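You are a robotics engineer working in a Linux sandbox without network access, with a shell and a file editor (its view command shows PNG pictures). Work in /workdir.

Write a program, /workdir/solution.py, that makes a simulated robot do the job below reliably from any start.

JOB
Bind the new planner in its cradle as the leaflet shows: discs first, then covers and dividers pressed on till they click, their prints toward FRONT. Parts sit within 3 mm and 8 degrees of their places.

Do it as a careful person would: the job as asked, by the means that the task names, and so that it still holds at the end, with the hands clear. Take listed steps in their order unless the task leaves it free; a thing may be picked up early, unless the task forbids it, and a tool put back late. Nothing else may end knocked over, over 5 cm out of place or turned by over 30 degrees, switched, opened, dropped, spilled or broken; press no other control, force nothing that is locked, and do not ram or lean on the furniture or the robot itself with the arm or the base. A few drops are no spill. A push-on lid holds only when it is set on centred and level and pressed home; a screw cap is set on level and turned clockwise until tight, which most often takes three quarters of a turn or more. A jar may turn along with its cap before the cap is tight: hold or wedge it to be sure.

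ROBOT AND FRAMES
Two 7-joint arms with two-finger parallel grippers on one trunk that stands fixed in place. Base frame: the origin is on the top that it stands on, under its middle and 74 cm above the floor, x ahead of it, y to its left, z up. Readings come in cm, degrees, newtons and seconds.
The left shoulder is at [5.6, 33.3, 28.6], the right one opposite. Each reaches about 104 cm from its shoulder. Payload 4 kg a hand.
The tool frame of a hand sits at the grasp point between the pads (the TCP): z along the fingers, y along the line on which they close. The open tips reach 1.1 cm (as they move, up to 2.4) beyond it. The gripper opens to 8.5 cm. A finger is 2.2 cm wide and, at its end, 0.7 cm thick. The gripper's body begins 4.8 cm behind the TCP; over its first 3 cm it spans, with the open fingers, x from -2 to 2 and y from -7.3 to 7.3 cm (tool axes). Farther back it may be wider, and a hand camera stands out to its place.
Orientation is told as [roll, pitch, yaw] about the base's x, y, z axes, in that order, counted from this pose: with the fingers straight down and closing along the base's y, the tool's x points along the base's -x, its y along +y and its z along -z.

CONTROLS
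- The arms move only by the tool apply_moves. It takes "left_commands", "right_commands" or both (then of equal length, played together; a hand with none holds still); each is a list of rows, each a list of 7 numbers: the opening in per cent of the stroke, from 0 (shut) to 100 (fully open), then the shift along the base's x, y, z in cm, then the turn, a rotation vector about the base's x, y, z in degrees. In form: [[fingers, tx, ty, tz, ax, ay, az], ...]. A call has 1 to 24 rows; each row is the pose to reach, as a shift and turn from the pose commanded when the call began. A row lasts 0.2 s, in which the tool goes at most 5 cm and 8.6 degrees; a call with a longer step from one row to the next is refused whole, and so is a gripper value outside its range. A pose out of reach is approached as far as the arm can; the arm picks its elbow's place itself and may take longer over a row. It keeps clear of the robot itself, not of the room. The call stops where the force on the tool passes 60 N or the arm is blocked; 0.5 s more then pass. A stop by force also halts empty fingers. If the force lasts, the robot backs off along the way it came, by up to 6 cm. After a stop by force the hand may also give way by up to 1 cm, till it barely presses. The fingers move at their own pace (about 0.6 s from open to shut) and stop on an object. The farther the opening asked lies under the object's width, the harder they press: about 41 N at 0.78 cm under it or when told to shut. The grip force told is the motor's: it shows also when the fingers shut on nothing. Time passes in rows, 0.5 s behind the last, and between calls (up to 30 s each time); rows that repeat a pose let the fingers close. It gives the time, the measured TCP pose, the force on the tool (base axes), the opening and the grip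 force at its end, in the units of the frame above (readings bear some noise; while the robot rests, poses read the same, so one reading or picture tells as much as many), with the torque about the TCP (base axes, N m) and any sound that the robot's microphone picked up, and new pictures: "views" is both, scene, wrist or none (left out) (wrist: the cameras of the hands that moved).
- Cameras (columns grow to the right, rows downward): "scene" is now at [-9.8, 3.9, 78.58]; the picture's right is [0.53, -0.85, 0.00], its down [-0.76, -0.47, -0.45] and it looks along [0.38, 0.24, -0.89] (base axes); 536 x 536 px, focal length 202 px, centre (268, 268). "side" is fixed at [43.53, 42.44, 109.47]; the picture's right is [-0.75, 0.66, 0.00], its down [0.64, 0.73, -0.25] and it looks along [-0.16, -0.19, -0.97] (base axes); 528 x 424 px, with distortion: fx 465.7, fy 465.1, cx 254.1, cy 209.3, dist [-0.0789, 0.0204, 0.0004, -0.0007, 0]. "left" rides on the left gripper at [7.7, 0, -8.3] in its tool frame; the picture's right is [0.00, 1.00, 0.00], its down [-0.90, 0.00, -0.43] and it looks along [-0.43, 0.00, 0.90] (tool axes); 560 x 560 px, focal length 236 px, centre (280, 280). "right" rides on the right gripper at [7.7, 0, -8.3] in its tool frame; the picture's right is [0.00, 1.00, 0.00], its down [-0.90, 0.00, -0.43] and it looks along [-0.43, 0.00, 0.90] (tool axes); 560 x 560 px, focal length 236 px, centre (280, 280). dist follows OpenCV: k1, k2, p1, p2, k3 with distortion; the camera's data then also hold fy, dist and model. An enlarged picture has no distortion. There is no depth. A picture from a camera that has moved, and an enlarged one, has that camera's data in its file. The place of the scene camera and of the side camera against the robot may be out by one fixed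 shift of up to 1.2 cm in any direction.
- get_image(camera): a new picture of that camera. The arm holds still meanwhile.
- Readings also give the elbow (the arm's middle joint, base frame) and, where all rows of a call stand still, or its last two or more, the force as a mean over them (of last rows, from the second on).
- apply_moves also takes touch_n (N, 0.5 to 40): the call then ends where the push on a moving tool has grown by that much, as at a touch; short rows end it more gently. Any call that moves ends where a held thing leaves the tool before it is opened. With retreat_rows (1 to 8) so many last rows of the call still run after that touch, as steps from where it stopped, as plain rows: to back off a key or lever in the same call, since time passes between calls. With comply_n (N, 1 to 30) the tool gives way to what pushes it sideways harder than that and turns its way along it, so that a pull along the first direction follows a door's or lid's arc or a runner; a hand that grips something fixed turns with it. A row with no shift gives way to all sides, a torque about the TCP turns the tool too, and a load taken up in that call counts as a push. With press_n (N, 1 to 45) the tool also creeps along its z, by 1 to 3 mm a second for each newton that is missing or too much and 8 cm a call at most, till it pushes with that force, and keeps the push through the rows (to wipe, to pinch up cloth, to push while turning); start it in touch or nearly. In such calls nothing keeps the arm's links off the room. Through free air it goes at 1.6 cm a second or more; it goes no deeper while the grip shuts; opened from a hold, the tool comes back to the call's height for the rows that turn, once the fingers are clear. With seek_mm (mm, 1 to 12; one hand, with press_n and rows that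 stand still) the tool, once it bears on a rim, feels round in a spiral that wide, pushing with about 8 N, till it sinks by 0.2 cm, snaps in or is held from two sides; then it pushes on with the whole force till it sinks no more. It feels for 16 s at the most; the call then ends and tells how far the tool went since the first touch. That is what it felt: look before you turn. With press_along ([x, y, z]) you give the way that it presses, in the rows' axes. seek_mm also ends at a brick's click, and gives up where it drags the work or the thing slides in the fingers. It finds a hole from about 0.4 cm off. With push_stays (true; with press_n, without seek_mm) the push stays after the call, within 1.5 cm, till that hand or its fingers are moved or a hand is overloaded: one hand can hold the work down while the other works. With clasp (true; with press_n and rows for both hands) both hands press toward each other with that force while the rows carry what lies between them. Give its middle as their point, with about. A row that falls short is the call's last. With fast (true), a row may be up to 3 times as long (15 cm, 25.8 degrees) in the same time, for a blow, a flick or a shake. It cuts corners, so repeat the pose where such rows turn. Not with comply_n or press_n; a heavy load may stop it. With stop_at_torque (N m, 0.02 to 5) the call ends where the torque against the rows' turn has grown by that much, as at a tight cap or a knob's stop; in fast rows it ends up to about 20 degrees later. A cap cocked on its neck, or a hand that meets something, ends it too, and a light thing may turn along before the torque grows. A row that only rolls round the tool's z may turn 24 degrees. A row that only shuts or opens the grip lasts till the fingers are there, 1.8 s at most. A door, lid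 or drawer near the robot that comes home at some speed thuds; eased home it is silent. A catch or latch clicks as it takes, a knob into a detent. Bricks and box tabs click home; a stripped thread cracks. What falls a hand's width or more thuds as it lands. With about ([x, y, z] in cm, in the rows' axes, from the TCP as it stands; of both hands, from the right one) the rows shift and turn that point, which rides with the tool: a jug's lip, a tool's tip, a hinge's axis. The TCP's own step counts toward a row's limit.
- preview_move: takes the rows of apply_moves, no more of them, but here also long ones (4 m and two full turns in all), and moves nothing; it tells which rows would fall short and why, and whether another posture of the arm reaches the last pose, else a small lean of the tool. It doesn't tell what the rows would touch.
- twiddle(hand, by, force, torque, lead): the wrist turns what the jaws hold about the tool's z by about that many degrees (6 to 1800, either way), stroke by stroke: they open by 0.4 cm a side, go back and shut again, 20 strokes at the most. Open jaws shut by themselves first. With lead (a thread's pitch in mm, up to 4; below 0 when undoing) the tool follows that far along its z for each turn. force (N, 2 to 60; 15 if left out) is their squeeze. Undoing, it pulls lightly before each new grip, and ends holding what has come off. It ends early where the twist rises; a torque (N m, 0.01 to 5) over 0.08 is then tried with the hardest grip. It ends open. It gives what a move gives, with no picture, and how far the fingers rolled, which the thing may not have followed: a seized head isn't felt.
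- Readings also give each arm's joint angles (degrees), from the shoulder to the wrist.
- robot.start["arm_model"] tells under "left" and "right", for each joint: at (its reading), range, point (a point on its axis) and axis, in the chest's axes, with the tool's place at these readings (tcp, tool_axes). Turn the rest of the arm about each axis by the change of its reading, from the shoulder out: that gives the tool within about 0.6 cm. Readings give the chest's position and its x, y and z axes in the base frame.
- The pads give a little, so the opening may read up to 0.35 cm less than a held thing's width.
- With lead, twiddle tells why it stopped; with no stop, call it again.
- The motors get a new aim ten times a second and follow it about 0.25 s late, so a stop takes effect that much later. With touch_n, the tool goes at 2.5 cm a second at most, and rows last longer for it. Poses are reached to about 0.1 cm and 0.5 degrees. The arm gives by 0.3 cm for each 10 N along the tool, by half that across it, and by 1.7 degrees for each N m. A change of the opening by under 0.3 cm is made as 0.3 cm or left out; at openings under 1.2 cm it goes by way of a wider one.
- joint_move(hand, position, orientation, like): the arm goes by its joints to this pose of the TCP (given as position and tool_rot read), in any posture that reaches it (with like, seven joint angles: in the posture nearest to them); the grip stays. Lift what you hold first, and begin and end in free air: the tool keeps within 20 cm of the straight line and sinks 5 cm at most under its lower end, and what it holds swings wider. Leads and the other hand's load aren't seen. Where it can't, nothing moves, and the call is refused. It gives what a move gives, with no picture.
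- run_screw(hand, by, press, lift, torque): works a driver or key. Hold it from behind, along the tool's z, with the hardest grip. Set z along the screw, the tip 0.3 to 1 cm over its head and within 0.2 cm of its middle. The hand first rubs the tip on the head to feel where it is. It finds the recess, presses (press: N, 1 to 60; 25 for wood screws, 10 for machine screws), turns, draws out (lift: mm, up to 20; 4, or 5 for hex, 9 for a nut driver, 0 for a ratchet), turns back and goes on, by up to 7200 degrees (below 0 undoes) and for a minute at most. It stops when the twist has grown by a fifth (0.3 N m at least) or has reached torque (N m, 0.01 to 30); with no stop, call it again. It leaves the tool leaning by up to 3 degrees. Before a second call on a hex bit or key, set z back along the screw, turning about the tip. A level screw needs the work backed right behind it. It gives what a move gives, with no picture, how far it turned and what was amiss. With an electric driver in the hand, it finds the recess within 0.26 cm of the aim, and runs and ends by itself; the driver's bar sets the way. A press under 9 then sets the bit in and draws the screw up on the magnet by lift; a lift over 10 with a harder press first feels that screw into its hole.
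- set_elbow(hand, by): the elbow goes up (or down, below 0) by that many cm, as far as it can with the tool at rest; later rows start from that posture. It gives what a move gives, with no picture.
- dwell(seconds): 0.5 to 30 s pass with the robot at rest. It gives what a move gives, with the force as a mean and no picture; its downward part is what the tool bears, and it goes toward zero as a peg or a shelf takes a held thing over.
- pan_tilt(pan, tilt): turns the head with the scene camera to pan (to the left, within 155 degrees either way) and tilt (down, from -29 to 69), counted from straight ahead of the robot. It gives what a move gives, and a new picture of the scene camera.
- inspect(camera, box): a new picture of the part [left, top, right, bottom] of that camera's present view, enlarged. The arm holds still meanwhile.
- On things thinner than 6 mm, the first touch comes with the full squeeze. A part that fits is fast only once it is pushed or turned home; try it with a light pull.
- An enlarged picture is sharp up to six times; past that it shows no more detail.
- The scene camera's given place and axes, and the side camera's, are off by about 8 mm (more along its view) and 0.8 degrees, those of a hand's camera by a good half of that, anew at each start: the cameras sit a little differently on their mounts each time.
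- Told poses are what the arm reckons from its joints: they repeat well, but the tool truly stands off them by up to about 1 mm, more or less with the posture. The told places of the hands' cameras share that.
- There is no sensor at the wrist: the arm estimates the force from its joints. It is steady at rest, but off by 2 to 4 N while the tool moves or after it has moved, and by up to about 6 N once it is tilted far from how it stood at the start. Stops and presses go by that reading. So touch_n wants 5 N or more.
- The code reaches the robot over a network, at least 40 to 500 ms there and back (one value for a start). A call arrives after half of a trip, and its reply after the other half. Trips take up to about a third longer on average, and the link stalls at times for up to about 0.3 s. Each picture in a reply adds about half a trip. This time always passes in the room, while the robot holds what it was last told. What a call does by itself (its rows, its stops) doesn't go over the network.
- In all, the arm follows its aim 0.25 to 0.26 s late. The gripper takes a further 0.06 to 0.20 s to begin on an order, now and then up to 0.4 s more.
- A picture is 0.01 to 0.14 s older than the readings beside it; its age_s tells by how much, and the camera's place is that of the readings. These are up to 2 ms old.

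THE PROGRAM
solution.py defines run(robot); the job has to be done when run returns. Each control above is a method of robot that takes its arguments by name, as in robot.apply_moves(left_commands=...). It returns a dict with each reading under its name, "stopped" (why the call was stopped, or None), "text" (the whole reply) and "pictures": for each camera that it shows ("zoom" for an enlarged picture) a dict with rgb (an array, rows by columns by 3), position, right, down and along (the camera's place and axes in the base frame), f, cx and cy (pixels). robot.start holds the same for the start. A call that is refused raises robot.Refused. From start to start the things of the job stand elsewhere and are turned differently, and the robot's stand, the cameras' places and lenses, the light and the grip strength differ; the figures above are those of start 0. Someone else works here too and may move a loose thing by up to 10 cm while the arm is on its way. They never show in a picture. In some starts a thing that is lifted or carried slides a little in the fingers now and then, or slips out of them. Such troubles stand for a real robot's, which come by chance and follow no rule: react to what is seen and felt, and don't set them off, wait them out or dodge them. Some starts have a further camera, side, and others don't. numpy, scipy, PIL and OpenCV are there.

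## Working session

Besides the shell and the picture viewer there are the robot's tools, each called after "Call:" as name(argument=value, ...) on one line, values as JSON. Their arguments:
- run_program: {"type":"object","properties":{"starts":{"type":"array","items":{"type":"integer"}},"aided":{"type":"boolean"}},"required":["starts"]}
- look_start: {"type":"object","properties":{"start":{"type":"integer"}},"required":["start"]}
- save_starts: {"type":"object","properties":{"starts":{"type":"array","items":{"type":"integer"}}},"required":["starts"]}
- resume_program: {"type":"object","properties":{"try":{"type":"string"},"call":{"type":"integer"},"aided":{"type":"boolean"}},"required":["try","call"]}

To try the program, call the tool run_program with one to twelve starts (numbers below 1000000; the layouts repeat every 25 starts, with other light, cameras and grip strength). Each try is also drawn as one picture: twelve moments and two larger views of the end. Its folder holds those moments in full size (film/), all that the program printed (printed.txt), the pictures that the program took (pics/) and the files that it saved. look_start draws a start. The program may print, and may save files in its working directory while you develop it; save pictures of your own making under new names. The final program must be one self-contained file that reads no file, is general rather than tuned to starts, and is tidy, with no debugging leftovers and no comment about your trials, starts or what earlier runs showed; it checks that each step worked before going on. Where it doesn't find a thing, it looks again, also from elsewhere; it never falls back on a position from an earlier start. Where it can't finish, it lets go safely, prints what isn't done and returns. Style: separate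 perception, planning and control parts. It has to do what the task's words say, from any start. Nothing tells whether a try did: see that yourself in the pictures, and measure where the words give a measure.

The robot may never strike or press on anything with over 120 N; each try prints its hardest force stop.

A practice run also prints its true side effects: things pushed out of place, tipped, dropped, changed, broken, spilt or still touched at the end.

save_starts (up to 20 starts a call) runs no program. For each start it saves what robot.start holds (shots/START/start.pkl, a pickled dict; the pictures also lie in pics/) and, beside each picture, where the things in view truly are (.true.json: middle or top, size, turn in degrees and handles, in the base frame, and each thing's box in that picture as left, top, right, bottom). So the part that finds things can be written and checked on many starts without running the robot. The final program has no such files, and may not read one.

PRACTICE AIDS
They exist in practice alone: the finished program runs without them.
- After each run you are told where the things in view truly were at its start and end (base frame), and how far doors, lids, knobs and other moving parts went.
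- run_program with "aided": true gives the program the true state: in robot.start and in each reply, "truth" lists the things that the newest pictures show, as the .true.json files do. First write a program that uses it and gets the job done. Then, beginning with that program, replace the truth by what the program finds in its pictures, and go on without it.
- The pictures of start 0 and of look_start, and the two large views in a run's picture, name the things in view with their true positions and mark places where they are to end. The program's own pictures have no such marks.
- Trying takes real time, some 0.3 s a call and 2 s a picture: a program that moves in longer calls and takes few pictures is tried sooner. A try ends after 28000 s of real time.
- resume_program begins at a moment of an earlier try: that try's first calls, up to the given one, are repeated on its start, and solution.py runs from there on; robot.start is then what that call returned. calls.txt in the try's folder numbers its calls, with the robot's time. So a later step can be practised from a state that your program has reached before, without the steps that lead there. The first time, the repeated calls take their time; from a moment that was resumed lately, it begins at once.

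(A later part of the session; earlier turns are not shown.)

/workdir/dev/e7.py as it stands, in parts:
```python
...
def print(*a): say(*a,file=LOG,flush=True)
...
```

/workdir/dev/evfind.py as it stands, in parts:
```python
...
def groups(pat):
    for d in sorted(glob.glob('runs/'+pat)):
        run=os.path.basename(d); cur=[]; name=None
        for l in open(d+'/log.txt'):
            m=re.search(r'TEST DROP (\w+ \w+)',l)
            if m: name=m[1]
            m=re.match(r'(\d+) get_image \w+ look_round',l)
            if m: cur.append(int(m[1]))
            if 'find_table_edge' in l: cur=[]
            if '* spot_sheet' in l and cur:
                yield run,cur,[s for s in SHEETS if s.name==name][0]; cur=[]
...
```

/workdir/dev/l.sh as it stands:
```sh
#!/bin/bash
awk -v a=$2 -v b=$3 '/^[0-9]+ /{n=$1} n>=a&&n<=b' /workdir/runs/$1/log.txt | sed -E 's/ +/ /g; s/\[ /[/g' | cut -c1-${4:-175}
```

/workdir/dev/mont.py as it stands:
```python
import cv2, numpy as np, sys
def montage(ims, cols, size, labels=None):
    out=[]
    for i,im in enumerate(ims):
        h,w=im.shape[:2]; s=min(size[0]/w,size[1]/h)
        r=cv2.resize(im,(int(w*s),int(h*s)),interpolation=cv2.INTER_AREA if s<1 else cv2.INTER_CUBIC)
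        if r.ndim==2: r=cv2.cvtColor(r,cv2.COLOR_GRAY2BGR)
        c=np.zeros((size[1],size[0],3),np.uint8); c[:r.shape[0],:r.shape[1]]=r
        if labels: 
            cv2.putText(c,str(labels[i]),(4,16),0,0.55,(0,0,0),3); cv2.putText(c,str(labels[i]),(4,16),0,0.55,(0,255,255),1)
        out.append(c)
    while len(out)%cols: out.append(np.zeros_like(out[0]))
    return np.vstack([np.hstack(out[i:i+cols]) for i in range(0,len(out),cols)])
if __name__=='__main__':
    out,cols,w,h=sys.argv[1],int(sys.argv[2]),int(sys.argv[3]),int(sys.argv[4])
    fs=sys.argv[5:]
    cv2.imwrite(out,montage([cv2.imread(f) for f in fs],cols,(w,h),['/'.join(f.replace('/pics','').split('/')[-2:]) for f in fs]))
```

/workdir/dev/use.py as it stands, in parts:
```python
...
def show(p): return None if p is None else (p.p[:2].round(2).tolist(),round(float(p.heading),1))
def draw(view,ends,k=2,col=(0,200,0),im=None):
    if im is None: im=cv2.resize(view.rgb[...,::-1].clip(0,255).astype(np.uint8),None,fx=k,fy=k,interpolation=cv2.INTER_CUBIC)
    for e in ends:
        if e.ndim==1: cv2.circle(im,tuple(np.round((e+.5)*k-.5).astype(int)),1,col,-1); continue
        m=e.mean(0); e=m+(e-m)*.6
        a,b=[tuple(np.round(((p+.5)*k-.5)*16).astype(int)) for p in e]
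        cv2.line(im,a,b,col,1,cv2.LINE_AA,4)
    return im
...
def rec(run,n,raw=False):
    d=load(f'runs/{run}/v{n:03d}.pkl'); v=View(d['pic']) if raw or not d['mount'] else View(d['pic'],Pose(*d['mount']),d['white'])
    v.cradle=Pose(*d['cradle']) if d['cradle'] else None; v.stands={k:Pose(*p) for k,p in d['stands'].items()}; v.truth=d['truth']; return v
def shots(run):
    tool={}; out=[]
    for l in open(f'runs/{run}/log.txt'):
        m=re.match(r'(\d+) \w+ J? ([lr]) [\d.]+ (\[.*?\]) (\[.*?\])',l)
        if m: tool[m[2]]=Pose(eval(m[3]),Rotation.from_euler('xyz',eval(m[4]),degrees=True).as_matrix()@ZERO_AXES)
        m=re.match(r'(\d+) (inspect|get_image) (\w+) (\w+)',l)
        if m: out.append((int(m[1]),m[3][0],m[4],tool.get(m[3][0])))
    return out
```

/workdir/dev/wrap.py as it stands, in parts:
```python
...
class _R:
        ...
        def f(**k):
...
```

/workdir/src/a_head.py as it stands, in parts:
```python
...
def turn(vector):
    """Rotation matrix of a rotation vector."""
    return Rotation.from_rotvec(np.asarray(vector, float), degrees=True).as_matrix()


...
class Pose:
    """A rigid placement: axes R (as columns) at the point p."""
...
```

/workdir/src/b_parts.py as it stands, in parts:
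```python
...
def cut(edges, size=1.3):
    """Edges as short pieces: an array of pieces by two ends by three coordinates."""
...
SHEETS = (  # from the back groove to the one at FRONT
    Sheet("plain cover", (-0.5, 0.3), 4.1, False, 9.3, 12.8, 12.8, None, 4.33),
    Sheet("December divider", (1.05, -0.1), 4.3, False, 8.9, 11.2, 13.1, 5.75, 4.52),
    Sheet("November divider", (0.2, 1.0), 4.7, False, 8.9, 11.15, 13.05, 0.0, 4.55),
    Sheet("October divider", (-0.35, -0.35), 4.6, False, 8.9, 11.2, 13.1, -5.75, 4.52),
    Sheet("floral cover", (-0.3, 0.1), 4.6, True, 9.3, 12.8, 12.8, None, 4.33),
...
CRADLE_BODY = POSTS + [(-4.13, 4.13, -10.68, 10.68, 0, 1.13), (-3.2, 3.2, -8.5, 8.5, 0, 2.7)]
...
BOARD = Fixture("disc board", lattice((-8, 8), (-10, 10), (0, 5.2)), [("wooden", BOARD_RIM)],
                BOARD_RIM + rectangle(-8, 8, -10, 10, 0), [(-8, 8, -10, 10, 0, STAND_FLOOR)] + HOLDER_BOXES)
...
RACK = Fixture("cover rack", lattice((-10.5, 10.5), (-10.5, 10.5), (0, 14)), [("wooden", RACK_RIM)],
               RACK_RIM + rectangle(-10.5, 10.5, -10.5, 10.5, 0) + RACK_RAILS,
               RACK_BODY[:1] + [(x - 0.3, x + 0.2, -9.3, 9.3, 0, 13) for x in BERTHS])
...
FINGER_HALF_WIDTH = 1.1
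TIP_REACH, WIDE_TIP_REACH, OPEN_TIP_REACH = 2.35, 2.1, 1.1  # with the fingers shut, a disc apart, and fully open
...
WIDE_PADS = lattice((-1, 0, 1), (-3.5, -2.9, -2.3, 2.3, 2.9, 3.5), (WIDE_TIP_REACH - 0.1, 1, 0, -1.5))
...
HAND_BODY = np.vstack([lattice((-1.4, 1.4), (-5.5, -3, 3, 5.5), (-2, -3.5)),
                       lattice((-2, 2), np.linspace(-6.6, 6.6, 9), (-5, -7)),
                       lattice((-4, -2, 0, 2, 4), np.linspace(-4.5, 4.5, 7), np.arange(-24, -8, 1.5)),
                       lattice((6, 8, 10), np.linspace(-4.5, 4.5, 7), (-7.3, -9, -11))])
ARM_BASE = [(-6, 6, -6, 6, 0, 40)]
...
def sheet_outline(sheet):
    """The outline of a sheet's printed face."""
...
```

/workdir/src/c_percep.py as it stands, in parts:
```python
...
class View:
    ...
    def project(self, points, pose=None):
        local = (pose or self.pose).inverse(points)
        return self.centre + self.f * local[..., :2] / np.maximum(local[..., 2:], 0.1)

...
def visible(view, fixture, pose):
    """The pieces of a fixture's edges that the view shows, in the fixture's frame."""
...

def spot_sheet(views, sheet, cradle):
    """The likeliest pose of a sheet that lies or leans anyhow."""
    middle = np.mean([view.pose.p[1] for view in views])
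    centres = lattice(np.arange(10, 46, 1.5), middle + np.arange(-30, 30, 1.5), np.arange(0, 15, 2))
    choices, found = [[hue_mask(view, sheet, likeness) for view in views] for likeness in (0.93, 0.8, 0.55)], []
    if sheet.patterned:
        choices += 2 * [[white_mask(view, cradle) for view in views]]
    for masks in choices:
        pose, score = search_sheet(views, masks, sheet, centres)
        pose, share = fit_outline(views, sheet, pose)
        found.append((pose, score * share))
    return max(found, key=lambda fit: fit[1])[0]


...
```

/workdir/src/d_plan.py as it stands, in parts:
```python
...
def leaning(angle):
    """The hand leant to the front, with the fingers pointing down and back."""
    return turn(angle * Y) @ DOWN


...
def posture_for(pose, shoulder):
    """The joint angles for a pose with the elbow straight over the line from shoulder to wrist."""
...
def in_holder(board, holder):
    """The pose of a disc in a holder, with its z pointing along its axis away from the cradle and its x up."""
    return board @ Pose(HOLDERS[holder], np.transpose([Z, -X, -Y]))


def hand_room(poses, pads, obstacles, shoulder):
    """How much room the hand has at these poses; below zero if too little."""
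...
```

Call:
run_program(starts=[1,3,9,16,6,0], aided=true)

```text
start 1: the program ran to its end; ended at 1056 s after 637 calls; force stops 0; side effects: none; picture: runs/038_start1/film.png
truly, at the start (base frame, cm): binding cradle middle [18.0, 33.0, 3.6], turned 90.0 degrees; gold binding disc middle [24.9, 9.2, 3.0], turned -171.0 degrees; red binding disc middle [26.9, -4.2, 3.0], turned -171.0 degrees; gold binding disc middle [17.3, 5.7, 3.0], turned -171.0 degrees; red binding disc middle [18.0, 1.3, 3.0], turned -171.0 degrees; gold binding disc middle [26.2, 0.3, 3.0], turned -171.0 degrees; red binding disc middle [25.6, 4.7, 3.0], turned -171.0 degrees; gold binding disc middle [18.7, -3.1, 3.0], turned -171.0 degrees; plain cover middle [25.5, 65.7, 7.2], turned 121.0 degrees; december divider middle [18.2, 61.4, 7.4], turned 121.0 degrees; november divider middle [28.8, 67.6, 7.3], turned 121.0 degrees; october divider middle [14.3, 59.1, 7.4], turned 121.0 degrees; floral cover middle [21.9, 63.5, 7.2], turned 121.0 degrees; disc board middle [21.9, 1.9, 1.0], turned 99.0 degrees; cover rack middle [21.7, 63.4, 1.7], turned 121.0 degrees
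truly, at the end (base frame, cm): binding cradle middle [14.3, 20.4, 3.6], turned 69.0 degrees; gold binding disc middle [11.7, 13.3, 3.4], turned -21.0 degrees; red binding disc middle [16.2, 25.2, 3.4], turned 159.0 degrees; gold binding disc middle [13.5, 18.0, 3.4], turned 159.0 degrees; red binding disc middle [14.3, 20.4, 3.4], turned 159.0 degrees; gold binding disc middle [17.0, 27.6, 3.4], turned -21.0 degrees; red binding disc middle [12.6, 15.6, 3.4], turned 159.0 degrees; gold binding disc middle [15.2, 22.8, 3.4], turned 159.0 degrees; plain cover middle [13.1, 20.8, 10.7], turned 69.0 degrees; december divider middle [13.7, 20.6, 11.1], turned 69.0 degrees; november divider middle [39.6, 32.9, 0.3], turned 59.0 degrees; october divider middle [15.9, 45.2, 7.3], turned 66.0 degrees; floral cover middle [23.4, 41.5, 7.2], turned 66.0 degrees; cover rack middle [23.6, 41.1, 1.7], turned 66.0 degrees
Stopped, since the November divider couldn't be brought into its grooves. Not done: November divider, October divider, floral cover.

start 3: the program ran to its end; ended at 1031 s after 605 calls; force stops 0; side effects: none; picture: runs/038_start3/film.png
truly, at the start (base frame, cm): binding cradle middle [18.0, -27.0, 3.6], turned 90.0 degrees; gold binding disc middle [26.4, -51.8, 3.0], turned 179.0 degrees; red binding disc middle [26.0, -65.3, 3.0], turned 179.0 degrees; gold binding disc middle [18.3, -53.9, 3.0], turned 179.0 degrees; red binding disc middle [18.2, -58.4, 3.0], turned 179.0 degrees; gold binding disc middle [26.1, -60.8, 3.0], turned 179.0 degrees; red binding disc middle [26.3, -56.3, 3.0], turned 179.0 degrees; gold binding disc middle [18.1, -62.9, 3.0], turned 179.0 degrees; plain cover middle [25.7, 3.0, 7.2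], turned 82.0 degrees; december divider middle [17.4, 4.2, 7.4], turned 82.0 degrees; november divider middle [29.5, 2.5, 7.3], turned 82.0 degrees; october divider middle [12.9, 4.9, 7.4], turned 82.0 degrees; floral cover middle [21.6, 3.6, 7.2], turned 82.0 degrees; cover rack middle [21.4, 3.7, 1.7], turned 82.0 degrees; disc board middle [22.1, -58.5, 1.0], turned 89.0 degrees
truly, at the end (base frame, cm): binding cradle middle [18.0, -27.0, 3.6], turned 90.0 degrees; gold binding disc middle [17.9, -34.6, 3.4], turned 0.0 degrees; red binding disc middle [18.1, -27.0, 3.4], turned -180.0 degrees; gold binding disc middle [17.8, -19.4, 3.4], turned 0.0 degrees; red binding disc middle [18.1, -21.9, 3.4], turned 180.0 degrees; gold binding disc middle [18.0, -29.5, 3.4], turned -180.0 degrees; red binding disc middle [18.2, -32.1, 3.4], turned -180.0 degrees; gold binding disc middle [18.0, -24.4, 3.4], turned -180.0 degrees; plain cover middle [16.8, -27.0, 10.7], turned 90.0 degrees; december divider middle [17.4, -27.0, 11.1], turned 90.0 degrees; november divider middle [41.2, -29.1, 0.1], turned -87.0 degrees; october divider middle [15.8, 4.4, 7.3], turned 71.0 degrees; floral cover middle [23.7, 1.7, 7.2], turned 71.0 degrees
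Stopped, since the November divider lies where the fingers can't take it. Not done: November divider, October divider, floral cover.

start 9: the program ran to its end; ended at 551 s after 351 calls; force stops 0; side effects: none; picture: runs/038_start9/film.png
truly, at the start (base frame, cm): binding cradle middle [18.0, 33.0, 3.6], turned 90.0 degrees; gold binding disc middle [25.5, 9.7, 3.0], turned -172.0 degrees; red binding disc middle [27.4, -3.7, 3.0], turned -172.0 degrees; gold binding disc middle [17.9, 6.4, 3.0], turned -172.0 degrees; red binding disc middle [18.5, 1.9, 3.0], turned -172.0 degrees; gold binding disc middle [26.7, 0.8, 3.0], turned -172.0 degrees; red binding disc middle [26.1, 5.2, 3.0], turned -172.0 degrees; gold binding disc middle [19.1, -2.5, 3.0], turned -172.0 degrees; plain cover middle [25.9, 63.5, 7.2], turned 81.0 degrees; december divider middle [17.6, 64.9, 7.4], turned 81.0 degrees; november divider middle [29.7, 62.9, 7.3], turned 81.0 degrees; october divider middle [13.1, 65.6, 7.4], turned 81.0 degrees; floral cover middle [21.7, 64.2, 7.2], turned 81.0 degrees; disc board middle [22.4, 2.5, 1.0], turned 98.0 degrees; cover rack middle [21.6, 64.2, 1.7], turned 81.0 degrees; binding leaflet middle [-12.5, 37.1, 13.3], turned 97.0 degrees
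truly, at the end (base frame, cm): binding cradle middle [18.0, 33.0, 3.6], turned 90.0 degrees; gold binding disc middle [18.1, 25.3, 3.4], turned 0.0 degrees; red binding disc middle [18.2, 38.1, 3.4], turned -180.0 degrees; gold binding disc middle [18.1, 30.4, 3.4], turned 180.0 degrees; red binding disc middle [18.1, 33.0, 3.4], turned -180.0 degrees; gold binding disc middle [17.9, 40.6, 3.4], turned -1.0 degrees; red binding disc middle [18.1, 27.9, 3.4], turned -180.0 degrees; gold binding disc middle [18.1, 35.6, 3.4], turned 180.0 degrees; plain cover middle [16.8, 33.0, 10.7], turned 90.0 degrees; december divider middle [21.2, 64.6, 7.3], turned 76.0 degrees; november divider middle [33.4, 61.5, 7.3], turned 76.0 degrees; october divider middle [17.2, 65.6, 7.3], turned 76.0 degrees; floral cover middle [25.3, 63.6, 7.2], turned 76.0 degrees
Stopped, since the December divider lies where the fingers can't take it. Not done: December divider, November divider, October divider, floral cover.

start 16: the program ran to its end; ended at 624 s after 308 calls; force stops 0; side effects: none; picture: runs/038_start16/film.png
truly, at the start (base frame, cm): binding cradle middle [18.0, -27.0, 3.6], turned 90.0 degrees; gold binding disc middle [26.1, -51.3, 3.0], turned 180.0 degrees; red binding disc middle [26.1, -64.8, 3.0], turned 180.0 degrees; gold binding disc middle [18.1, -53.5, 3.0], turned 180.0 degrees; red binding disc middle [18.1, -58.0, 3.0], turned 180.0 degrees; gold binding disc middle [26.1, -60.3, 3.0], turned 180.0 degrees; red binding disc middle [26.1, -55.8, 3.0], turned 180.0 degrees; gold binding disc middle [18.1, -62.5, 3.0], turned 180.0 degrees; plain cover middle [25.5, 4.5, 7.2], turned 116.0 degrees; december divider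 middle [18.0, 0.8, 7.4], turned 116.0 degrees; november divider middle [29.0, 6.1, 7.3], turned 116.0 degrees; october divider middle [13.8, -1.1, 7.4], turned 116.0 degrees; floral cover middle [21.7, 2.7, 7.2], turned 116.0 degrees; disc board middle [22.0, -58.0, 1.0], turned 90.0 degrees
truly, at the end (base frame, cm): 
Stopped, since a disc is missing. Not done: gold disc 7, plain cover, December divider, November divider, October divider, floral cover.

start 6: the program ran to its end; ended at 878 s after 574 calls; force stops 0; side effects: none; picture: runs/038_start6/film.png
truly, at the start (base frame, cm): binding cradle middle [18.0, -32.0, 3.6], turned 90.0 degrees; gold binding disc middle [26.3, -56.9, 3.0], turned 179.0 degrees; red binding disc middle [26.1, -70.4, 3.0], turned 179.0 degrees; gold binding disc middle [18.3, -59.0, 3.0], turned 179.0 degrees; red binding disc middle [18.2, -63.5, 3.0], turned 179.0 degrees; gold binding disc middle [26.2, -65.9, 3.0], turned 179.0 degrees; red binding disc middle [26.2, -61.4, 3.0], turned 179.0 degrees; gold binding disc middle [18.2, -68.0, 3.0], turned 179.0 degrees; plain cover middle [26.1, 0.5, 7.2], turned 92.0 degrees; december divider middle [17.7, 0.2, 7.4], turned 92.0 degrees; november divider middle [29.9, 0.6, 7.3], turned 92.0 degrees; october divider middle [13.1, 0.0, 7.4], turned 92.0 degrees; floral cover middle [21.9, 0.3, 7.2], turned 92.0 degrees; disc board middle [22.1, -63.6, 1.0], turned 89.0 degrees; cover rack middle [21.7, 0.3, 1.7], turned 92.0 degrees
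truly, at the end (base frame, cm): binding cradle middle [18.0, -32.0, 3.6], turned 90.0 degrees; gold binding disc middle [17.9, -39.6, 3.4], turned 0.0 degrees; red binding disc middle [18.2, -32.0, 3.4], turned 180.0 degrees; gold binding disc middle [17.9, -24.4, 3.4], turned 0.0 degrees; red binding disc middle [17.9, -26.9, 3.4], turned -180.0 degrees; gold binding disc middle [18.2, -34.5, 3.4], turned -180.0 degrees; red binding disc middle [18.1, -37.0, 3.4], turned -180.0 degrees; gold binding disc middle [18.1, -29.5, 3.4], turned -180.0 degrees; plain cover middle [16.8, -32.0, 10.7], turned 90.0 degrees; december divider middle [21.1, -1.8, 9.0], turned 95.0 degrees; november divider middle [30.4, 0.7, 7.3], turned 92.0 degrees; october divider middle [13.1, 0.0, 7.4], turned 92.0 degrees; floral cover middle [22.0, 0.3, 7.2], turned 92.0 degrees
Stopped, since the December divider couldn't be brought into its grooves. Not done: December divider, November divider, October divider, floral cover.

start 0: the program ran to its end; ended at 326 s after 207 calls; force stops 0; side effects: none; picture: runs/038_start0/film.png
truly, at the start (base frame, cm): binding cradle middle [18.0, 23.0, 3.6], turned 90.0 degrees; gold binding disc middle [25.3, -1.1, 3.0], turned -178.0 degrees; red binding disc middle [25.8, -14.6, 3.0], turned -178.0 degrees; gold binding disc middle [17.4, -3.6, 3.0], turned -178.0 degrees; red binding disc middle [17.5, -8.1, 3.0], turned -178.0 degrees; gold binding disc middle [25.6, -10.1, 3.0], turned -178.0 degrees; red binding disc middle [25.4, -5.6, 3.0], turned -178.0 degrees; gold binding disc middle [17.7, -12.6, 3.0], turned -178.0 degrees; plain cover middle [25.3, 52.7, 7.2], turned 73.0 degrees; december divider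 middle [17.3, 55.1, 7.4], turned 73.0 degrees; november divider middle [29.0, 51.6, 7.3], turned 73.0 degrees; october divider middle [12.9, 56.4, 7.4], turned 73.0 degrees; floral cover middle [21.3, 53.9, 7.2], turned 73.0 degrees; disc board middle [21.4, -8.0, 1.0], turned 92.0 degrees; cover rack middle [21.1, 54.0, 1.7], turned 73.0 degrees
truly, at the end (base frame, cm): binding cradle middle [25.6, 26.0, 3.6], turned 89.0 degrees; gold binding disc middle [25.5, 18.4, 3.4], turned 179.0 degrees; red binding disc middle [25.8, 31.1, 3.4], turned 179.0 degrees; gold binding disc middle [25.7, 23.5, 3.4], turned 179.0 degrees; red binding disc middle [33.9, 1.1, 0.3], turned -11.0 degrees; gold binding disc middle [25.5, 33.7, 3.4], turned -1.0 degrees; red binding disc middle [25.6, 21.0, 3.4], turned 179.0 degrees; gold binding disc middle [25.7, 28.6, 3.4], turned 179.0 degrees; plain cover middle [25.3, 52.7, 7.2], turned 73.0 degrees; december divider middle [17.3, 55.1, 7.4], turned 73.0 degrees; november divider middle [29.0, 51.6, 7.3], turned 73.0 degrees; october divider middle [12.9, 56.4, 7.4], turned 73.0 degrees; floral cover middle [21.3, 53.9, 7.2], turned 73.0 degrees
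Stopped, since a disc is missing. Not done: red disc 4, plain cover, December divider, November divider, October divider, floral cover.
```

```bash
cd /workdir && dev/r.sh 038
```

```text
== 038_start0 [39 !!Moved the cradle isn't where it was] [143 !!Mishap it slipped out of the fingers] [203 !!Trouble a disc is missing] END 325.6
== 038_start1 
156 DROP pla: 184:(24,63,9.8 nz0.2) pinch0 SNAP 
220 DROP Dec: 248:(20,43,8.7 nz0.3) pinch0 SNAP 
285 DROP Nov: 313:(26,65,7.9 nz0.7) pinch15 [318 !!Blocked the fingers don't hold it] 343:(35,70,0.5 nz1.0) slide 369:(38,31,0.6 nz1.0) slide 393:(36,33,0.7 nz1.0) slide 416:(36,33,0.6 nz1.0) pinch-30 448:(32,34,3.2 nz1.0) pinch-30 [459 !!Mishap it slipped out of the fingers] 487:(23,34,8.9 nz0.4) pinch30 [493 !!Blocked the fingers don't hold it] 522:(25,34,7.3 nz0.1) pinch0 [531 !!Moved the cradle or its discs have been knocked] 570:(35,34,2.3 nz-0.9) slide 593:(37,35,2.1 nz-0.9) slide 616:(37,35,2.1 nz-0.9) pinch30 [622 !!Blocked the fingers don't hold it] [632 !!Trouble the November divider couldn't be brought into its grooves] END 1056.2
== 038_start16 
156 DROP pla: 184:(32,-24,0.8 nz1.0) slide 207:(35,-28,0.2 nz1.0) slide 230:(37,-28,0.2 nz1.0) slide 253:(39,-28,0.2 nz1.0) pinch-15 [262 !!Moved the cradle or its discs have been knocked] [304 !!Trouble a disc is missing] END 623.6
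== 038_start3 
156 DROP pla: 184:(23,-12,6.5 nz0.7) pinch30 SNAP 
221 DROP Dec: 247:(22,7,10.6 nz-0.6) pinch0 279:(33,-29,0.1 nz-1.0) slide 303:(37,-28,0.2 nz-1.0) pinch-30 SNAP 
339 DROP Nov: 367:(29,-2,3.2 nz1.0) slide 392:(34,-20,0.1 nz1.0) slide 416:(36,-27,0.2 nz1.0) slide 439:(39,-27,0.2 nz1.0) slide 462:(39,-27,0.2 nz1.0) pinch0 494:(32,-28,0.1 nz1.0) slide 517:(37,-27,0.2 nz1.0) slide 540:(37,-28,0.1 nz1.0) slide 563:(39,-28,0.2 nz1.0) pinch-30 595:(30,-27,0.2 nz1.0) slide [600 !!Trouble the November divider lies where the fingers can't take it] END 1031.4
== 038_start6 
156 DROP pla: 184:(28,-14,6.8 nz-0.6) pinch0 SNAP 
220 DROP Dec: 248:None 264:None 280:None [287 !!Blocked the fingers don't hold it] 316:None 332:None 348:None [355 !!Blocked the fingers don't hold it] 384:None 400:None 416:None [423 !!Blocked the fingers don't hold it] 452:None 468:None 484:None [491 !!Blocked the fingers don't hold it] 520:None 536:None 552:None [559 !!Blocked the fingers don't hold it] [569 !!Trouble the December divider couldn't be brought into its grooves] END 878.2
== 038_start9 
156 DROP pla: 184:(23,48,6.4 nz0.7) pinch30 SNAP [219 !!Blocked something is in the fingers' way] 248:None 264:None 280:None [286 !!Blocked something is in the fingers' way] 315:None 331:None 347:(21,65,7.5 nz-0.1) [347 !!Trouble the December divider lies where the fingers can't take it] END 551.1
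```

```bash
cd /workdir
dev/l.sh 038_start0 141 203 200 | grep -E '^ (\*|!)' | cut -c1-170| head -30; echo; dev/l.sh 038_start9 186 220 150 | grep -E 'fit_fix|refit|take|lift'
```

```text
 !! Mishap it slipped out of the fingers ['set_disc', 'move', 'drive']
 * fit_fixture <[25.56 26.04 0. ] [0. 0. -0.83]> 0.85 
 * read_discs (gold red gold None None red gold) 
 * fit_fixture <[21.42 -7.71 0. ] [0. 0. 2.37]> 0.98 
 * read_discs (None None None None None None gold) 
 * next_disc (6 4) 
 * refit <[21.48 -7.73 0. ] [0. 0. 2.47]> 0.99 ('disc board', 32, array([0.06, -0.02, -0.03, 0.01, -0.01, 0.11]))
 * refit <[25.57 26.03 0. ] [0. 0. -0.93]> 0.84 ('cradle', 67, array([0.01, -0.01, -0.02, 0. , 0. , -0.1 ]))
 * fit_fixture <[25.57 26.05 0. ] [0. 0. -0.86]> 0.86 
 * read_discs (gold red gold None gold red gold) 
 * fit_fixture <[21.4 -7.68 0. ] [0. 0. 2.28]> 0.99 
 * read_discs (None None None None None None None) 
 * next_disc None 
 * search_table (<[21.3 53.91 0. ] [0. 0. -16.]> 0.6) 
 * fit_fixture <[21.2 54.04 0. ] [0. 0. -16.77]> 0.96 
 * read_berths {'plain cover': 4.2, 'December divider': -4.2, 'November divider': 8.4, 'October divider': -8.4, 'floral cover': 0.0} 
 * spot_strays ((red [348.53 202.48])) 
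 * fit_stray <[33.87 1.12 0.21] [-0.34 -0.09 90.09]> red n [-0. 0. 1.] share [0.93 0.81]
 * spot_strays () 
 * spot_strays () 
 * spot_strays () 
 * spot_strays () 
 * spot_strays () 
 !! Trouble a disc is missing ['run', 'do', 'set_discs']

186 lift_sheet J l 289.7 [16.53, 51.29, 25.99] [11.8, -1.8, -110.9] F [-2.0, 1.3, -0.9] gap 2.34 q [-73 -9 3 125 -12 68 12]
187 lift_sheet l 291.1 [16.4, 51.22, 15.73] [12.0, -2.6, -110.5] F [-0.1, 2.0, -1.0] gap 2.34 q [-73 4 5 138 -17 44 21]
188 take l 296.6 [24.92, 48.09, 15.45] [11.7, -1.9, -111.0] F [-0.2, 0.9, 1.2] gap 2.34 q [-57 5 -3 137 -19 38 0]
189 take l 297.6 [25.71, 47.77, 15.83] [11.7, -1.9, -111.0] F [-1.2, 0.2, -0.8] gap 2.34 q [-55 4 -4 137 -18 39 -3]
190 take l 299.1 [25.68, 47.78, 15.8] [11.5, -2.1, -110.8] F [-1.3, 0.2, -0.6] gap 0.24 q [-55 4 -4 136 -18 39 -4]
191 lift_sheet l 302.7 [25.74, 47.84, 40.08] [11.7, -1.9, -111.0] F [-0.9, 0.5, -2.1] gap 0.24 q [-58 -12 -4 100 -13 90 -16]
 * fit_fixture <[18.04 33.08 0. ] [0. 0. 0.08]> 0.86 
 * refit <[18.04 33.06 0. ] [0. 0. 0.03]> 0.82 ('cradle', 92, array([-0. , -0.03, -0.01, -0. , 0.01, -0.05]))
 * refit <[18.05 33.05 0. ] [0. 0. 0.13]> 0.86 ('cradle', 65, array([0.01, -0. , 0. , 0.01, -0.02, 0.1 ]))
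 * fit_fixture <[22.4 64.25 0. ] [0. 0. -12.71]> 0.57 
 * refit <[22.52 64.2 0. ] [0. 0. -12.85]> 0.63 ('cover rack', 46, array([0.13, -0.02, -0.01, -0. , -0. , -0.14]))
219 take l 349.2 [19.58, 70.91, 15.65] [0.4, -5.7, -102.8] F [-1.3, 0.8, -0.3] gap 3.39 q [-57 27 20 103 -11 58 5] STOP row 9 (left hand): the force o
 !! Blocked something is in the fingers' way ['_take', 'drop', 'take']
```

```bash
cd /workdir && python3 - <<'E'
exec(open('dev/use.py').read())
ims=[];lab=[]
def add(run,n,f=None):
    v=rec(run,n); im=v.rgb[...,::-1].clip(0,255).astype(np.uint8).copy()
    if f: im=draw(v,f(v),1,(255,0,255))
    ims.append(im); lab.append(f'{run} {n}'); return v
s=[x for x in shots('038_start0') if x[0]>143]; print([(x[0],x[2]) for x in s][:9])
for x in [x for x in s if x[2]=='find_strays'][:2]: add('038_start0',x[0])
s=[x for x in shots('038_start9') if 210<x[0]<220]; print([(x[0],x[2]) for x in s])
R=rec('038_start9',s[-1][0]).stands[RACK.name]
for x in s[-2:]: v=add('038_start9',x[0],lambda v:v.project(R(visible(v,RACK,R))))
print(show(R),[(t['centre'],t['yaw']) for t in v.truth if 'rack' in t['name']])
add('038_start9',180)
for n in (180,262,272):
    try: v=add('038_start16',n); print(n,[t['centre'] for t in v.truth if 'gold' in t['name']])
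    except Exception as e: print(e)
cv2.imwrite('/tmp/a.png',montage(ims,4,(400,400),lab))
E
```

```text
[(149, 'measure'), (152, 'measure'), (154, 'check'), (158, 'check'), (165, 'measure'), (168, 'measure'), (172, 'guesses'), (175, 'measure'), (179, 'find_strays')]
[(211, 'watch_sheet'), (216, 'measure'), (218, 'check')]
([22.4, 64.25], -12.7) [([24.4, 63.7, 1.7], 77.0)]
180 []
262 []
[Errno 2] No such file or directory: 'runs/038_start16/v272.pkl'
```

View /tmp/a.png

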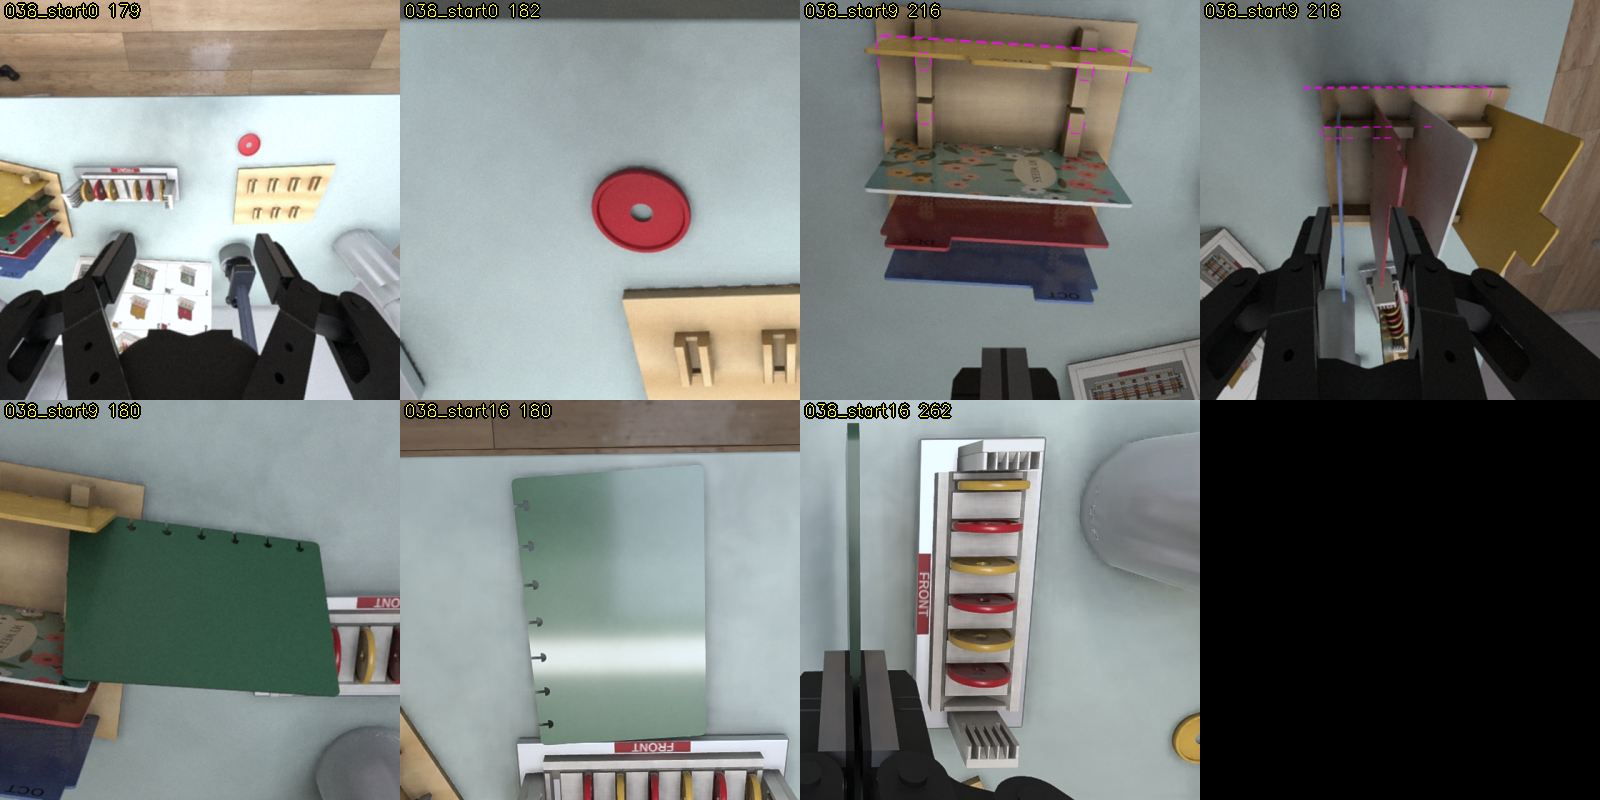

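```bash
cd /workdir && python3 - <<'E'
exec(open('dev/use.py').read())
v=rec('038_start0',182); board=v.stands[BOARD.name]; sh=np.array([5.6,33.3,28.6])
obs=[(Pose(),ARM_BASE),(Pose(),[(-np.inf,42.1,-np.inf,np.inf,-np.inf,0)]),(v.cradle,CRADLE_BODY),(board,BOARD.boxes)]
disc=Pose((33.87,1.12,.21))
for lean, depth in product((30, 45, 60, 75, 90), (0,.35)):
    axes = leaning(lean)
    grasp = Pose(-axes @ (FINGER_HALF_WIDTH - 0.3 - depth, 0, WIDE_TIP_REACH - 0.12 - depth), axes)
    P=in_holder(board,3)@grasp
    print(lean,depth,posture_for(P,sh).round(),round(hand_room([P],WIDE_PADS,obs,sh),2),'pick pads z',(disc@grasp)(WIDE_PADS)[:,2].min().round(2),(disc@grasp)(HAND_BODY)[:,2].min().round(2))
E
diff <(sed -n '/def stray_plan/,/^def stray_route/p;/def hand_room/,/^def /p' /tmp/src_before_recovery/d_plan.py) <(sed -n '/def stray_plan/,/^def stray_route/p;/def hand_room/,/^def /p' src/d_plan.py) | head -30
python3 - <<'E'
import re,glob,collections,numpy as np
S=collections.defaultdict(list)
for f in glob.glob('/workdir/runs/0[23]*/log.txt'):
    if f.split('/')[-2][:3]<'022': continue
    for l in open(f):
        m=re.match(r"  \* refit <.*?> (\S+) \('(.*?)'",l)
        if m: S['refit '+m[2]].append((float(m[1]),f.split('/')[-2]))
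        m=re.match(r"  \* fit_fixture <\[(.*?)\].*?> (\S+)",l)
        if m:
            y=float(m[1].split()[1]); k='cradle' if abs(y-cy)<14 else 'rack' if y>cy else 'board'
            S['fit '+k].append((float(m[2]),f.split('/')[-2]))
        m=re.match(r"  \* calibrate \(<\[(.*?)\]",l)
        if m: cy=float(m[1].split()[1])
for k,v in S.items(): print(k,len(v),np.percentile([x[0] for x in v],[1,5,50]),[f'{a} {b}' for a,b in sorted(v)[:6]])
E
```

```text
30 0 [  74.   97.    0.    0.   18.  141. -159.] -1 pick pads z 0.09 3.36
30 0.35 [  74.   97.    0.    0.   18.  141. -159.] -1 pick pads z -0.39 2.88
45 0 [  74.   92.    0.    0.   13.  131. -161.] -1 pick pads z 0.05 0.27
45 0.35 [  73.   92.    0.    0.   13.  131. -161.] -1 pick pads z -0.44 -0.23
60 0 [  72.   69.    0.   45.    8.   95. -166.] -1 pick pads z 0.03 -3.12
60 0.35 [  72.   68.    0.   47.    8.   94. -166.] -1 pick pads z -0.45 -3.6
75 0 [  70.   55.    0.   69.    5.   70. -165.] -1 pick pads z 0.01 -6.27
75 0.35 [  70.   55.    0.   71.    5.   69. -165.] -1 pick pads z -0.42 -6.7
90 0 [  67.   46.    0.   89.    0.   45. -160.] -1 pick pads z 0.01 -8.99
90 0.35 [  67.   46.    0.   90.    0.   44. -160.] -1 pick pads z -0.34 -9.34
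1,5c1,3
< def hand_room(pose, approach, obstacles, shoulder):
<     """How much room the widely opened hand has as it comes this far to the pose; below zero if too little."""
<     start = pose @ Pose(-approach * Z)
<     pads = clearance(np.vstack([pose(WIDE_PADS), start(WIDE_PADS)]), obstacles)
<     if pads < -0.05 or not all(in_reach(stop, shoulder) for stop in (pose, start + 6 * Z)):
---
> def hand_room(poses, pads, obstacles, shoulder):
>     """How much room the hand has at these poses; below zero if too little."""
>     if not in_reach(poses[0], shoulder):
7,8c5,7
<     body = clearance(np.vstack([pose(HAND_BODY), start(HAND_BODY)]), obstacles)
<     return min(body, 2) + 4 * min(pads, 0.3) if body > 0.2 else -1
---
>     fingers = clearance(np.vstack([pose(pads) for pose in poses]), obstacles)
>     body = clearance(np.vstack([pose(HAND_BODY) for pose in poses]), obstacles) if fingers > -0.05 else -1
>     return min(body, 2) + 4 * min(fingers, 0.3) if body > 0.2 else -1
22c21
<                   if hand_room(in_holder(board, holder) @ grasp, 0, obstacles, shoulder) > 1]
---
>                   if hand_room([in_holder(board, holder) @ grasp], WIDE_PADS, obstacles, shoulder) > 1]
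25,27c24,26
<             pick = pose @ grasp
<             room = hand_room(pick, STRAY_APPROACH, obstacles, shoulder)
<             if room >= 0 and abs(posture_for(pick, shoulder)[6]) < 135:
---
>             pick, start = pose @ grasp, pose @ grasp @ Pose(-APPROACH * Z)
>             room = hand_room([pick, start], WIDE_PADS, obstacles, shoulder)
>             if room >= 0 and in_reach(start + 6 * Z, shoulder) and abs(posture_for(pick, shoulder)[6]) < 135:
fit cradle 393 [0.5392 0.836  0.89  ] ['0.53 025_start104', '0.53 025_start104', '0.53 025_start104', '0.53 038_start1', '0.54 025_start104', '0.54 038_start1']
fit board 315 [0.92 0.93 0.96] ['0.9 026_start5', '0.91 032_start13', '0.92 022_start100', '0.92 022_start100', '0.92 022_start104', '0.92 022_start104']
refit disc board 313 [0.87 0.88 0.95] ['0.85 025_start118', '0.86 032_start13', '0.87 022_start104', '0.87 022_start114', '0.87 025_start119', '0.87 032_start13']
refit cradle 527 [0.6226 0.763  0.88  ] ['0.61 022_start111', '0.61 022_start113', '0.62 022_start100', '0.62 022_start115', '0.62 022_start115', '0.62 036_start3']
fit rack 206 [0.53 0.91 0.94] ['0.51 022_start103', '0.52 022_start103', '0.53 022_start103', '0.53 022_start103', '0.57 038_start9', '0.65 038_start9']
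refit cover rack 184 [0.6715 0.78   0.92  ] ['0.62 038_start9', '0.63 038_start9', '0.68 036_start1', '0.74 022_start112', '0.74 026_start5', '0.75 022_start112']
```

```bash
cd /workdir && grep -n fit_loose runs/038_start3/log.txt | tail -9 | sed -E 's/<[^>]*>//; s/ +/ /g; s/\* fit_loose_sheet//' | cut -c1-130; dev/l.sh 038_start3 596 600 330 | cut -c1-330| sed 's/ q \[[^]]*\]//'; dev/l.sh 038_start1 313 318 200| sed 's/ q \[[^]]*\]//'; python3 - <<'E'
exec(open('dev/use.py').read())
run='038_start6'; sh=[s[0] for s in shots(run) if s[2]=='look_round' and 264<s[0]<=280]
L=[l for l in open(f'runs/{run}/log.txt') if 'spot_sheet' in l][3]
a,b=[np.array(x.split(),float) for x in re.findall(r'\[(.*?)\]',L)]; P=Pose(a,turn(b))
ims=[]
for n in sh[:8]:
    v=rec(run,n); ims.append(draw(v,v.project(P(cut(sheet_outline(SHEETS[1])))),1,(0,255,0)))
print([t for t in v.truth if 'dec' in t['name']])
ims=ims[4:]+[rec('038_start1',n).rgb[...,::-1].clip(0,255).astype(np.uint8) for n in(307,309,311,339)]
cv2.imwrite('/tmp/a.png',montage(ims,4,(380,380)))
E
```

```text
532:  mid [ 34.17 -20.4 0.15] n [-0.01 -0. 1. ] up [-0.97 0.25 -0. ] share 0.91 TRUE [([34.2, -20.4, 0.1], 90)]
559:  mid [ 36.35 -27.25 0.18] n [-0. 0. 1.] up [ 0.14 -0.99 0. ] share 0.85 TRUE [([36.4, -27.3, 0.1], 90)]
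585:  mid [ 39.38 -27.23 0.18] n [-0. -0. 1.] up [ 0.45 -0.89 -0. ] share 0.83 TRUE [([39.5, -27.2, 0.1], 90)]
611:  mid [ 39.44 -27.2 0.2 ] n [-0. -0. 1.] up [ 0.46 -0.89 -0. ] share 0.82 TRUE [([39.5, -27.2, 0.1], 90)]
647:  mid [ 31.89 -27.86 0.14] n [-0. -0. 1.] up [0.91 0.42 0.01] share 0.85 TRUE [([31.9, -27.8, 0.1], 90)]
673:  mid [ 36.73 -26.68 0.2 ] n [-0.01 -0. 1. ] up [0.91 0.42 0.01] share 0.87 TRUE [([36.8, -26.7, 0.1], 90)]
699:  mid [ 36.72 -27.9 0.15] n [-0. 0. 1.] up [ 0.61 -0.79 0.01] share 0.87 TRUE [([36.8, -27.9, 0.1], 90)]
725:  mid [ 39.45 -27.9 0.19] n [-0. -0.01 1. ] up [ 0.48 -0.88 -0. ] share 0.83 TRUE [([39.5, -27.9, 0.1], 90)]
761:  mid [ 29.82 -27.08 0.18] n [-0. -0. 1.] up [1. 0.06 0. ] share 0.86 TRUE [([29.9, -27.1, 0.1], 90)]
596 slide_sheet r 1014.4 [28.21, -27.0, 26.02] [-0.2, -14.7, 177.0] F [2.4, -0.1, 0.1] gap 8.53
597 slide_sheet r 1016.4 [28.3, -27.12, 2.99] [0.3, -15.1, 176.9] F [1.1, -0.4, 1.7] gap 8.53
598 slide_sheet r 1019.0 [28.33, -27.1, 1.56] [0.2, -15.0, 176.9] F [-0.3, 0.2, 2.3] gap 8.53 STOP row 10 (right hand): the force on the tool change
599 slide_sheet r 1022.9 [35.03, -26.94, 1.5] [0.0, -15.0, 176.6] F [-1.3, -0.6, 12.8] gap 8.56
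600 slide_sheet r 1024.5 [35.28, -26.87, 6.12] [-0.1, -14.8, 176.6] F [2.1, -1.4, 0.1] gap 8.53
 !! Trouble the November divider lies where the fingers can't take it ['bind_sheets', 'place_sheet', 'retrieve_sheet']
313 inspect left look_round 
 * fit_loose_sheet <[30. 67.28 3.33] [11.34 -44.46 24.43]> mid [25.86 65.15 7.9 ] n [0.63 0.3 0.71] up [-0.63 -0.33 0.7 ] share 0.82 TRUE [([25.8, 65.3, 7.9], 45)]
 * pinch_plan None None
 * pinch_plan (<[0. -8.75 5.58] [-69.28 -69.28 -69.28]> (<[32.55 53.74 7.28] [-8.09 -109.24 -69.72]> <[30.56 57.78 7.36] [-8.09 -109.24 -69.72]> <[32.97 59.52 10.35] [-8.09 -109.24 -69.72]>)) slant 15
314 lift_sheet l 484.0 [45.79, 65.13, 26.02] [0.0, -25.0, 179.9] F [0.2, -0.5, -0.3] gap 2.39
315 lift_sheet J l 491.0 [32.58, 53.71, 26.05] [76.7, 44.6, 27.6] F [-1.3, -0.6, 0.9] gap 2.36
316 lift_sheet l 492.7 [32.46, 53.8, 7.25] [76.1, 44.5, 26.7] F [-0.6, 0.3, 0.4] gap 2.39
317 take l 497.1 [32.85, 59.65, 10.34] [76.5, 44.2, 27.0] F [-1.9, -1.5, 1.0] gap 2.39
318 take l 498.4 [32.86, 59.64, 10.34] [76.5, 44.2, 27.0] F [-2.0, -1.4, 1.0] gap 0.0
 !! Blocked the fingers don't hold it ['lift_sheet', 'take', 'check_hold']
[{'name': 'december divider', 'centre': [21.1, -1.8, 9.0], 'size': [17.8, 0.2, 13.1], 'yaw': 95.0, 'tilt': 19, 'foot_top_z': [0.8, 17.2]}]
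```

View /tmp/a.png

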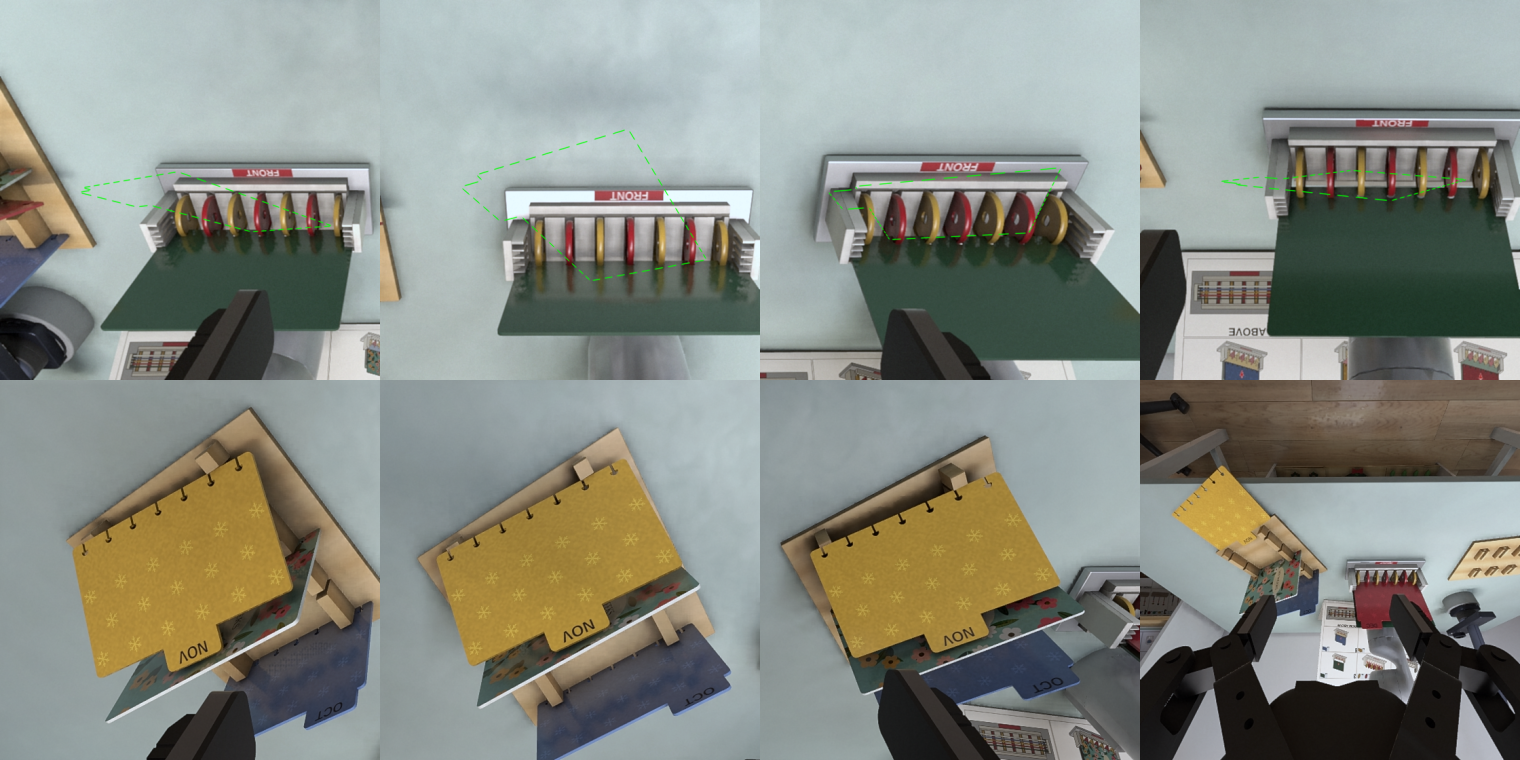

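```bash
cd /workdir && dev/l.sh 038_start3 601 605 110; ls runs/038_start3/film | tail -3; python3 - <<'E'
exec(open('dev/use.py').read())
run='038_start6'; ims=[]
for k,(lo,hi) in ((1,(232,248)),(3,(264,280))):
  sh=[s[0] for s in shots(run) if s[2]=='look_round' and lo<s[0]<=hi]
  L=[l for l in open(f'runs/{run}/log.txt') if 'spot_sheet' in l][k]
  a,b=[np.array(x.split(),float) for x in re.findall(r'\[(.*?)\]',L)]; P=Pose(a,turn(b)); print(P(6*Z))
for n in sh[:4]:
    v=rec(run,n); c=v.project(np.array([21,-2,9.])).astype(int); x,y=np.clip(c-110,0,340)
    ims.append(v.rgb[y:y+220,x:x+220,::-1].clip(0,255).astype(np.uint8))
ims.append(cv2.imread(sorted(glob.glob('runs/038_start3/film/*'))[-1]))
cv2.imwrite('/tmp/a.png',montage(ims,5,(310,310)))
E
```

```text
601 release r 1025.5 [35.24, -26.88, 6.08] [-0.1, -14.9, 176.6] F [1.9, -1.4, 0.2] gap 8.53 q [7 33 -2 119 -4 
602 let_go r 1026.7 [36.04, -26.9, 8.97] [-0.1, -14.8, 176.6] F [-0.9, 2.0, 1.4] gap 8.53 q [7 30 -1 117 -3 48
603 let_go r 1028.3 [36.05, -26.92, 26.04] [-0.1, -14.7, 176.6] F [1.0, -0.1, 1.4] gap 8.53 q [7 14 -1 102 -3 
604 park J l 1029.2 [45.01, 44.58, 37.98] [0.0, 0.1, -180.0] F [1.0, -1.3, -1.3] gap 8.53 q [-18 13 -2 79 0 89
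605 park J r 1031.4 [45.03, -44.58, 38.0] [0.1, -0.1, 179.9] F [1.0, -0.7, 2.9] gap 8.53 q [-15 13 2 78 0 89 1
END ['gold', 'red', 'gold', 'red', 'gold', 'red', 'gold'] ['plain cover', 'December divider'] 1031.4
09_763s.png
10_892s.png
11_1031s.png
[21.84 -6.23 10.57]
[ 20.77 -29.48   6.44]
```

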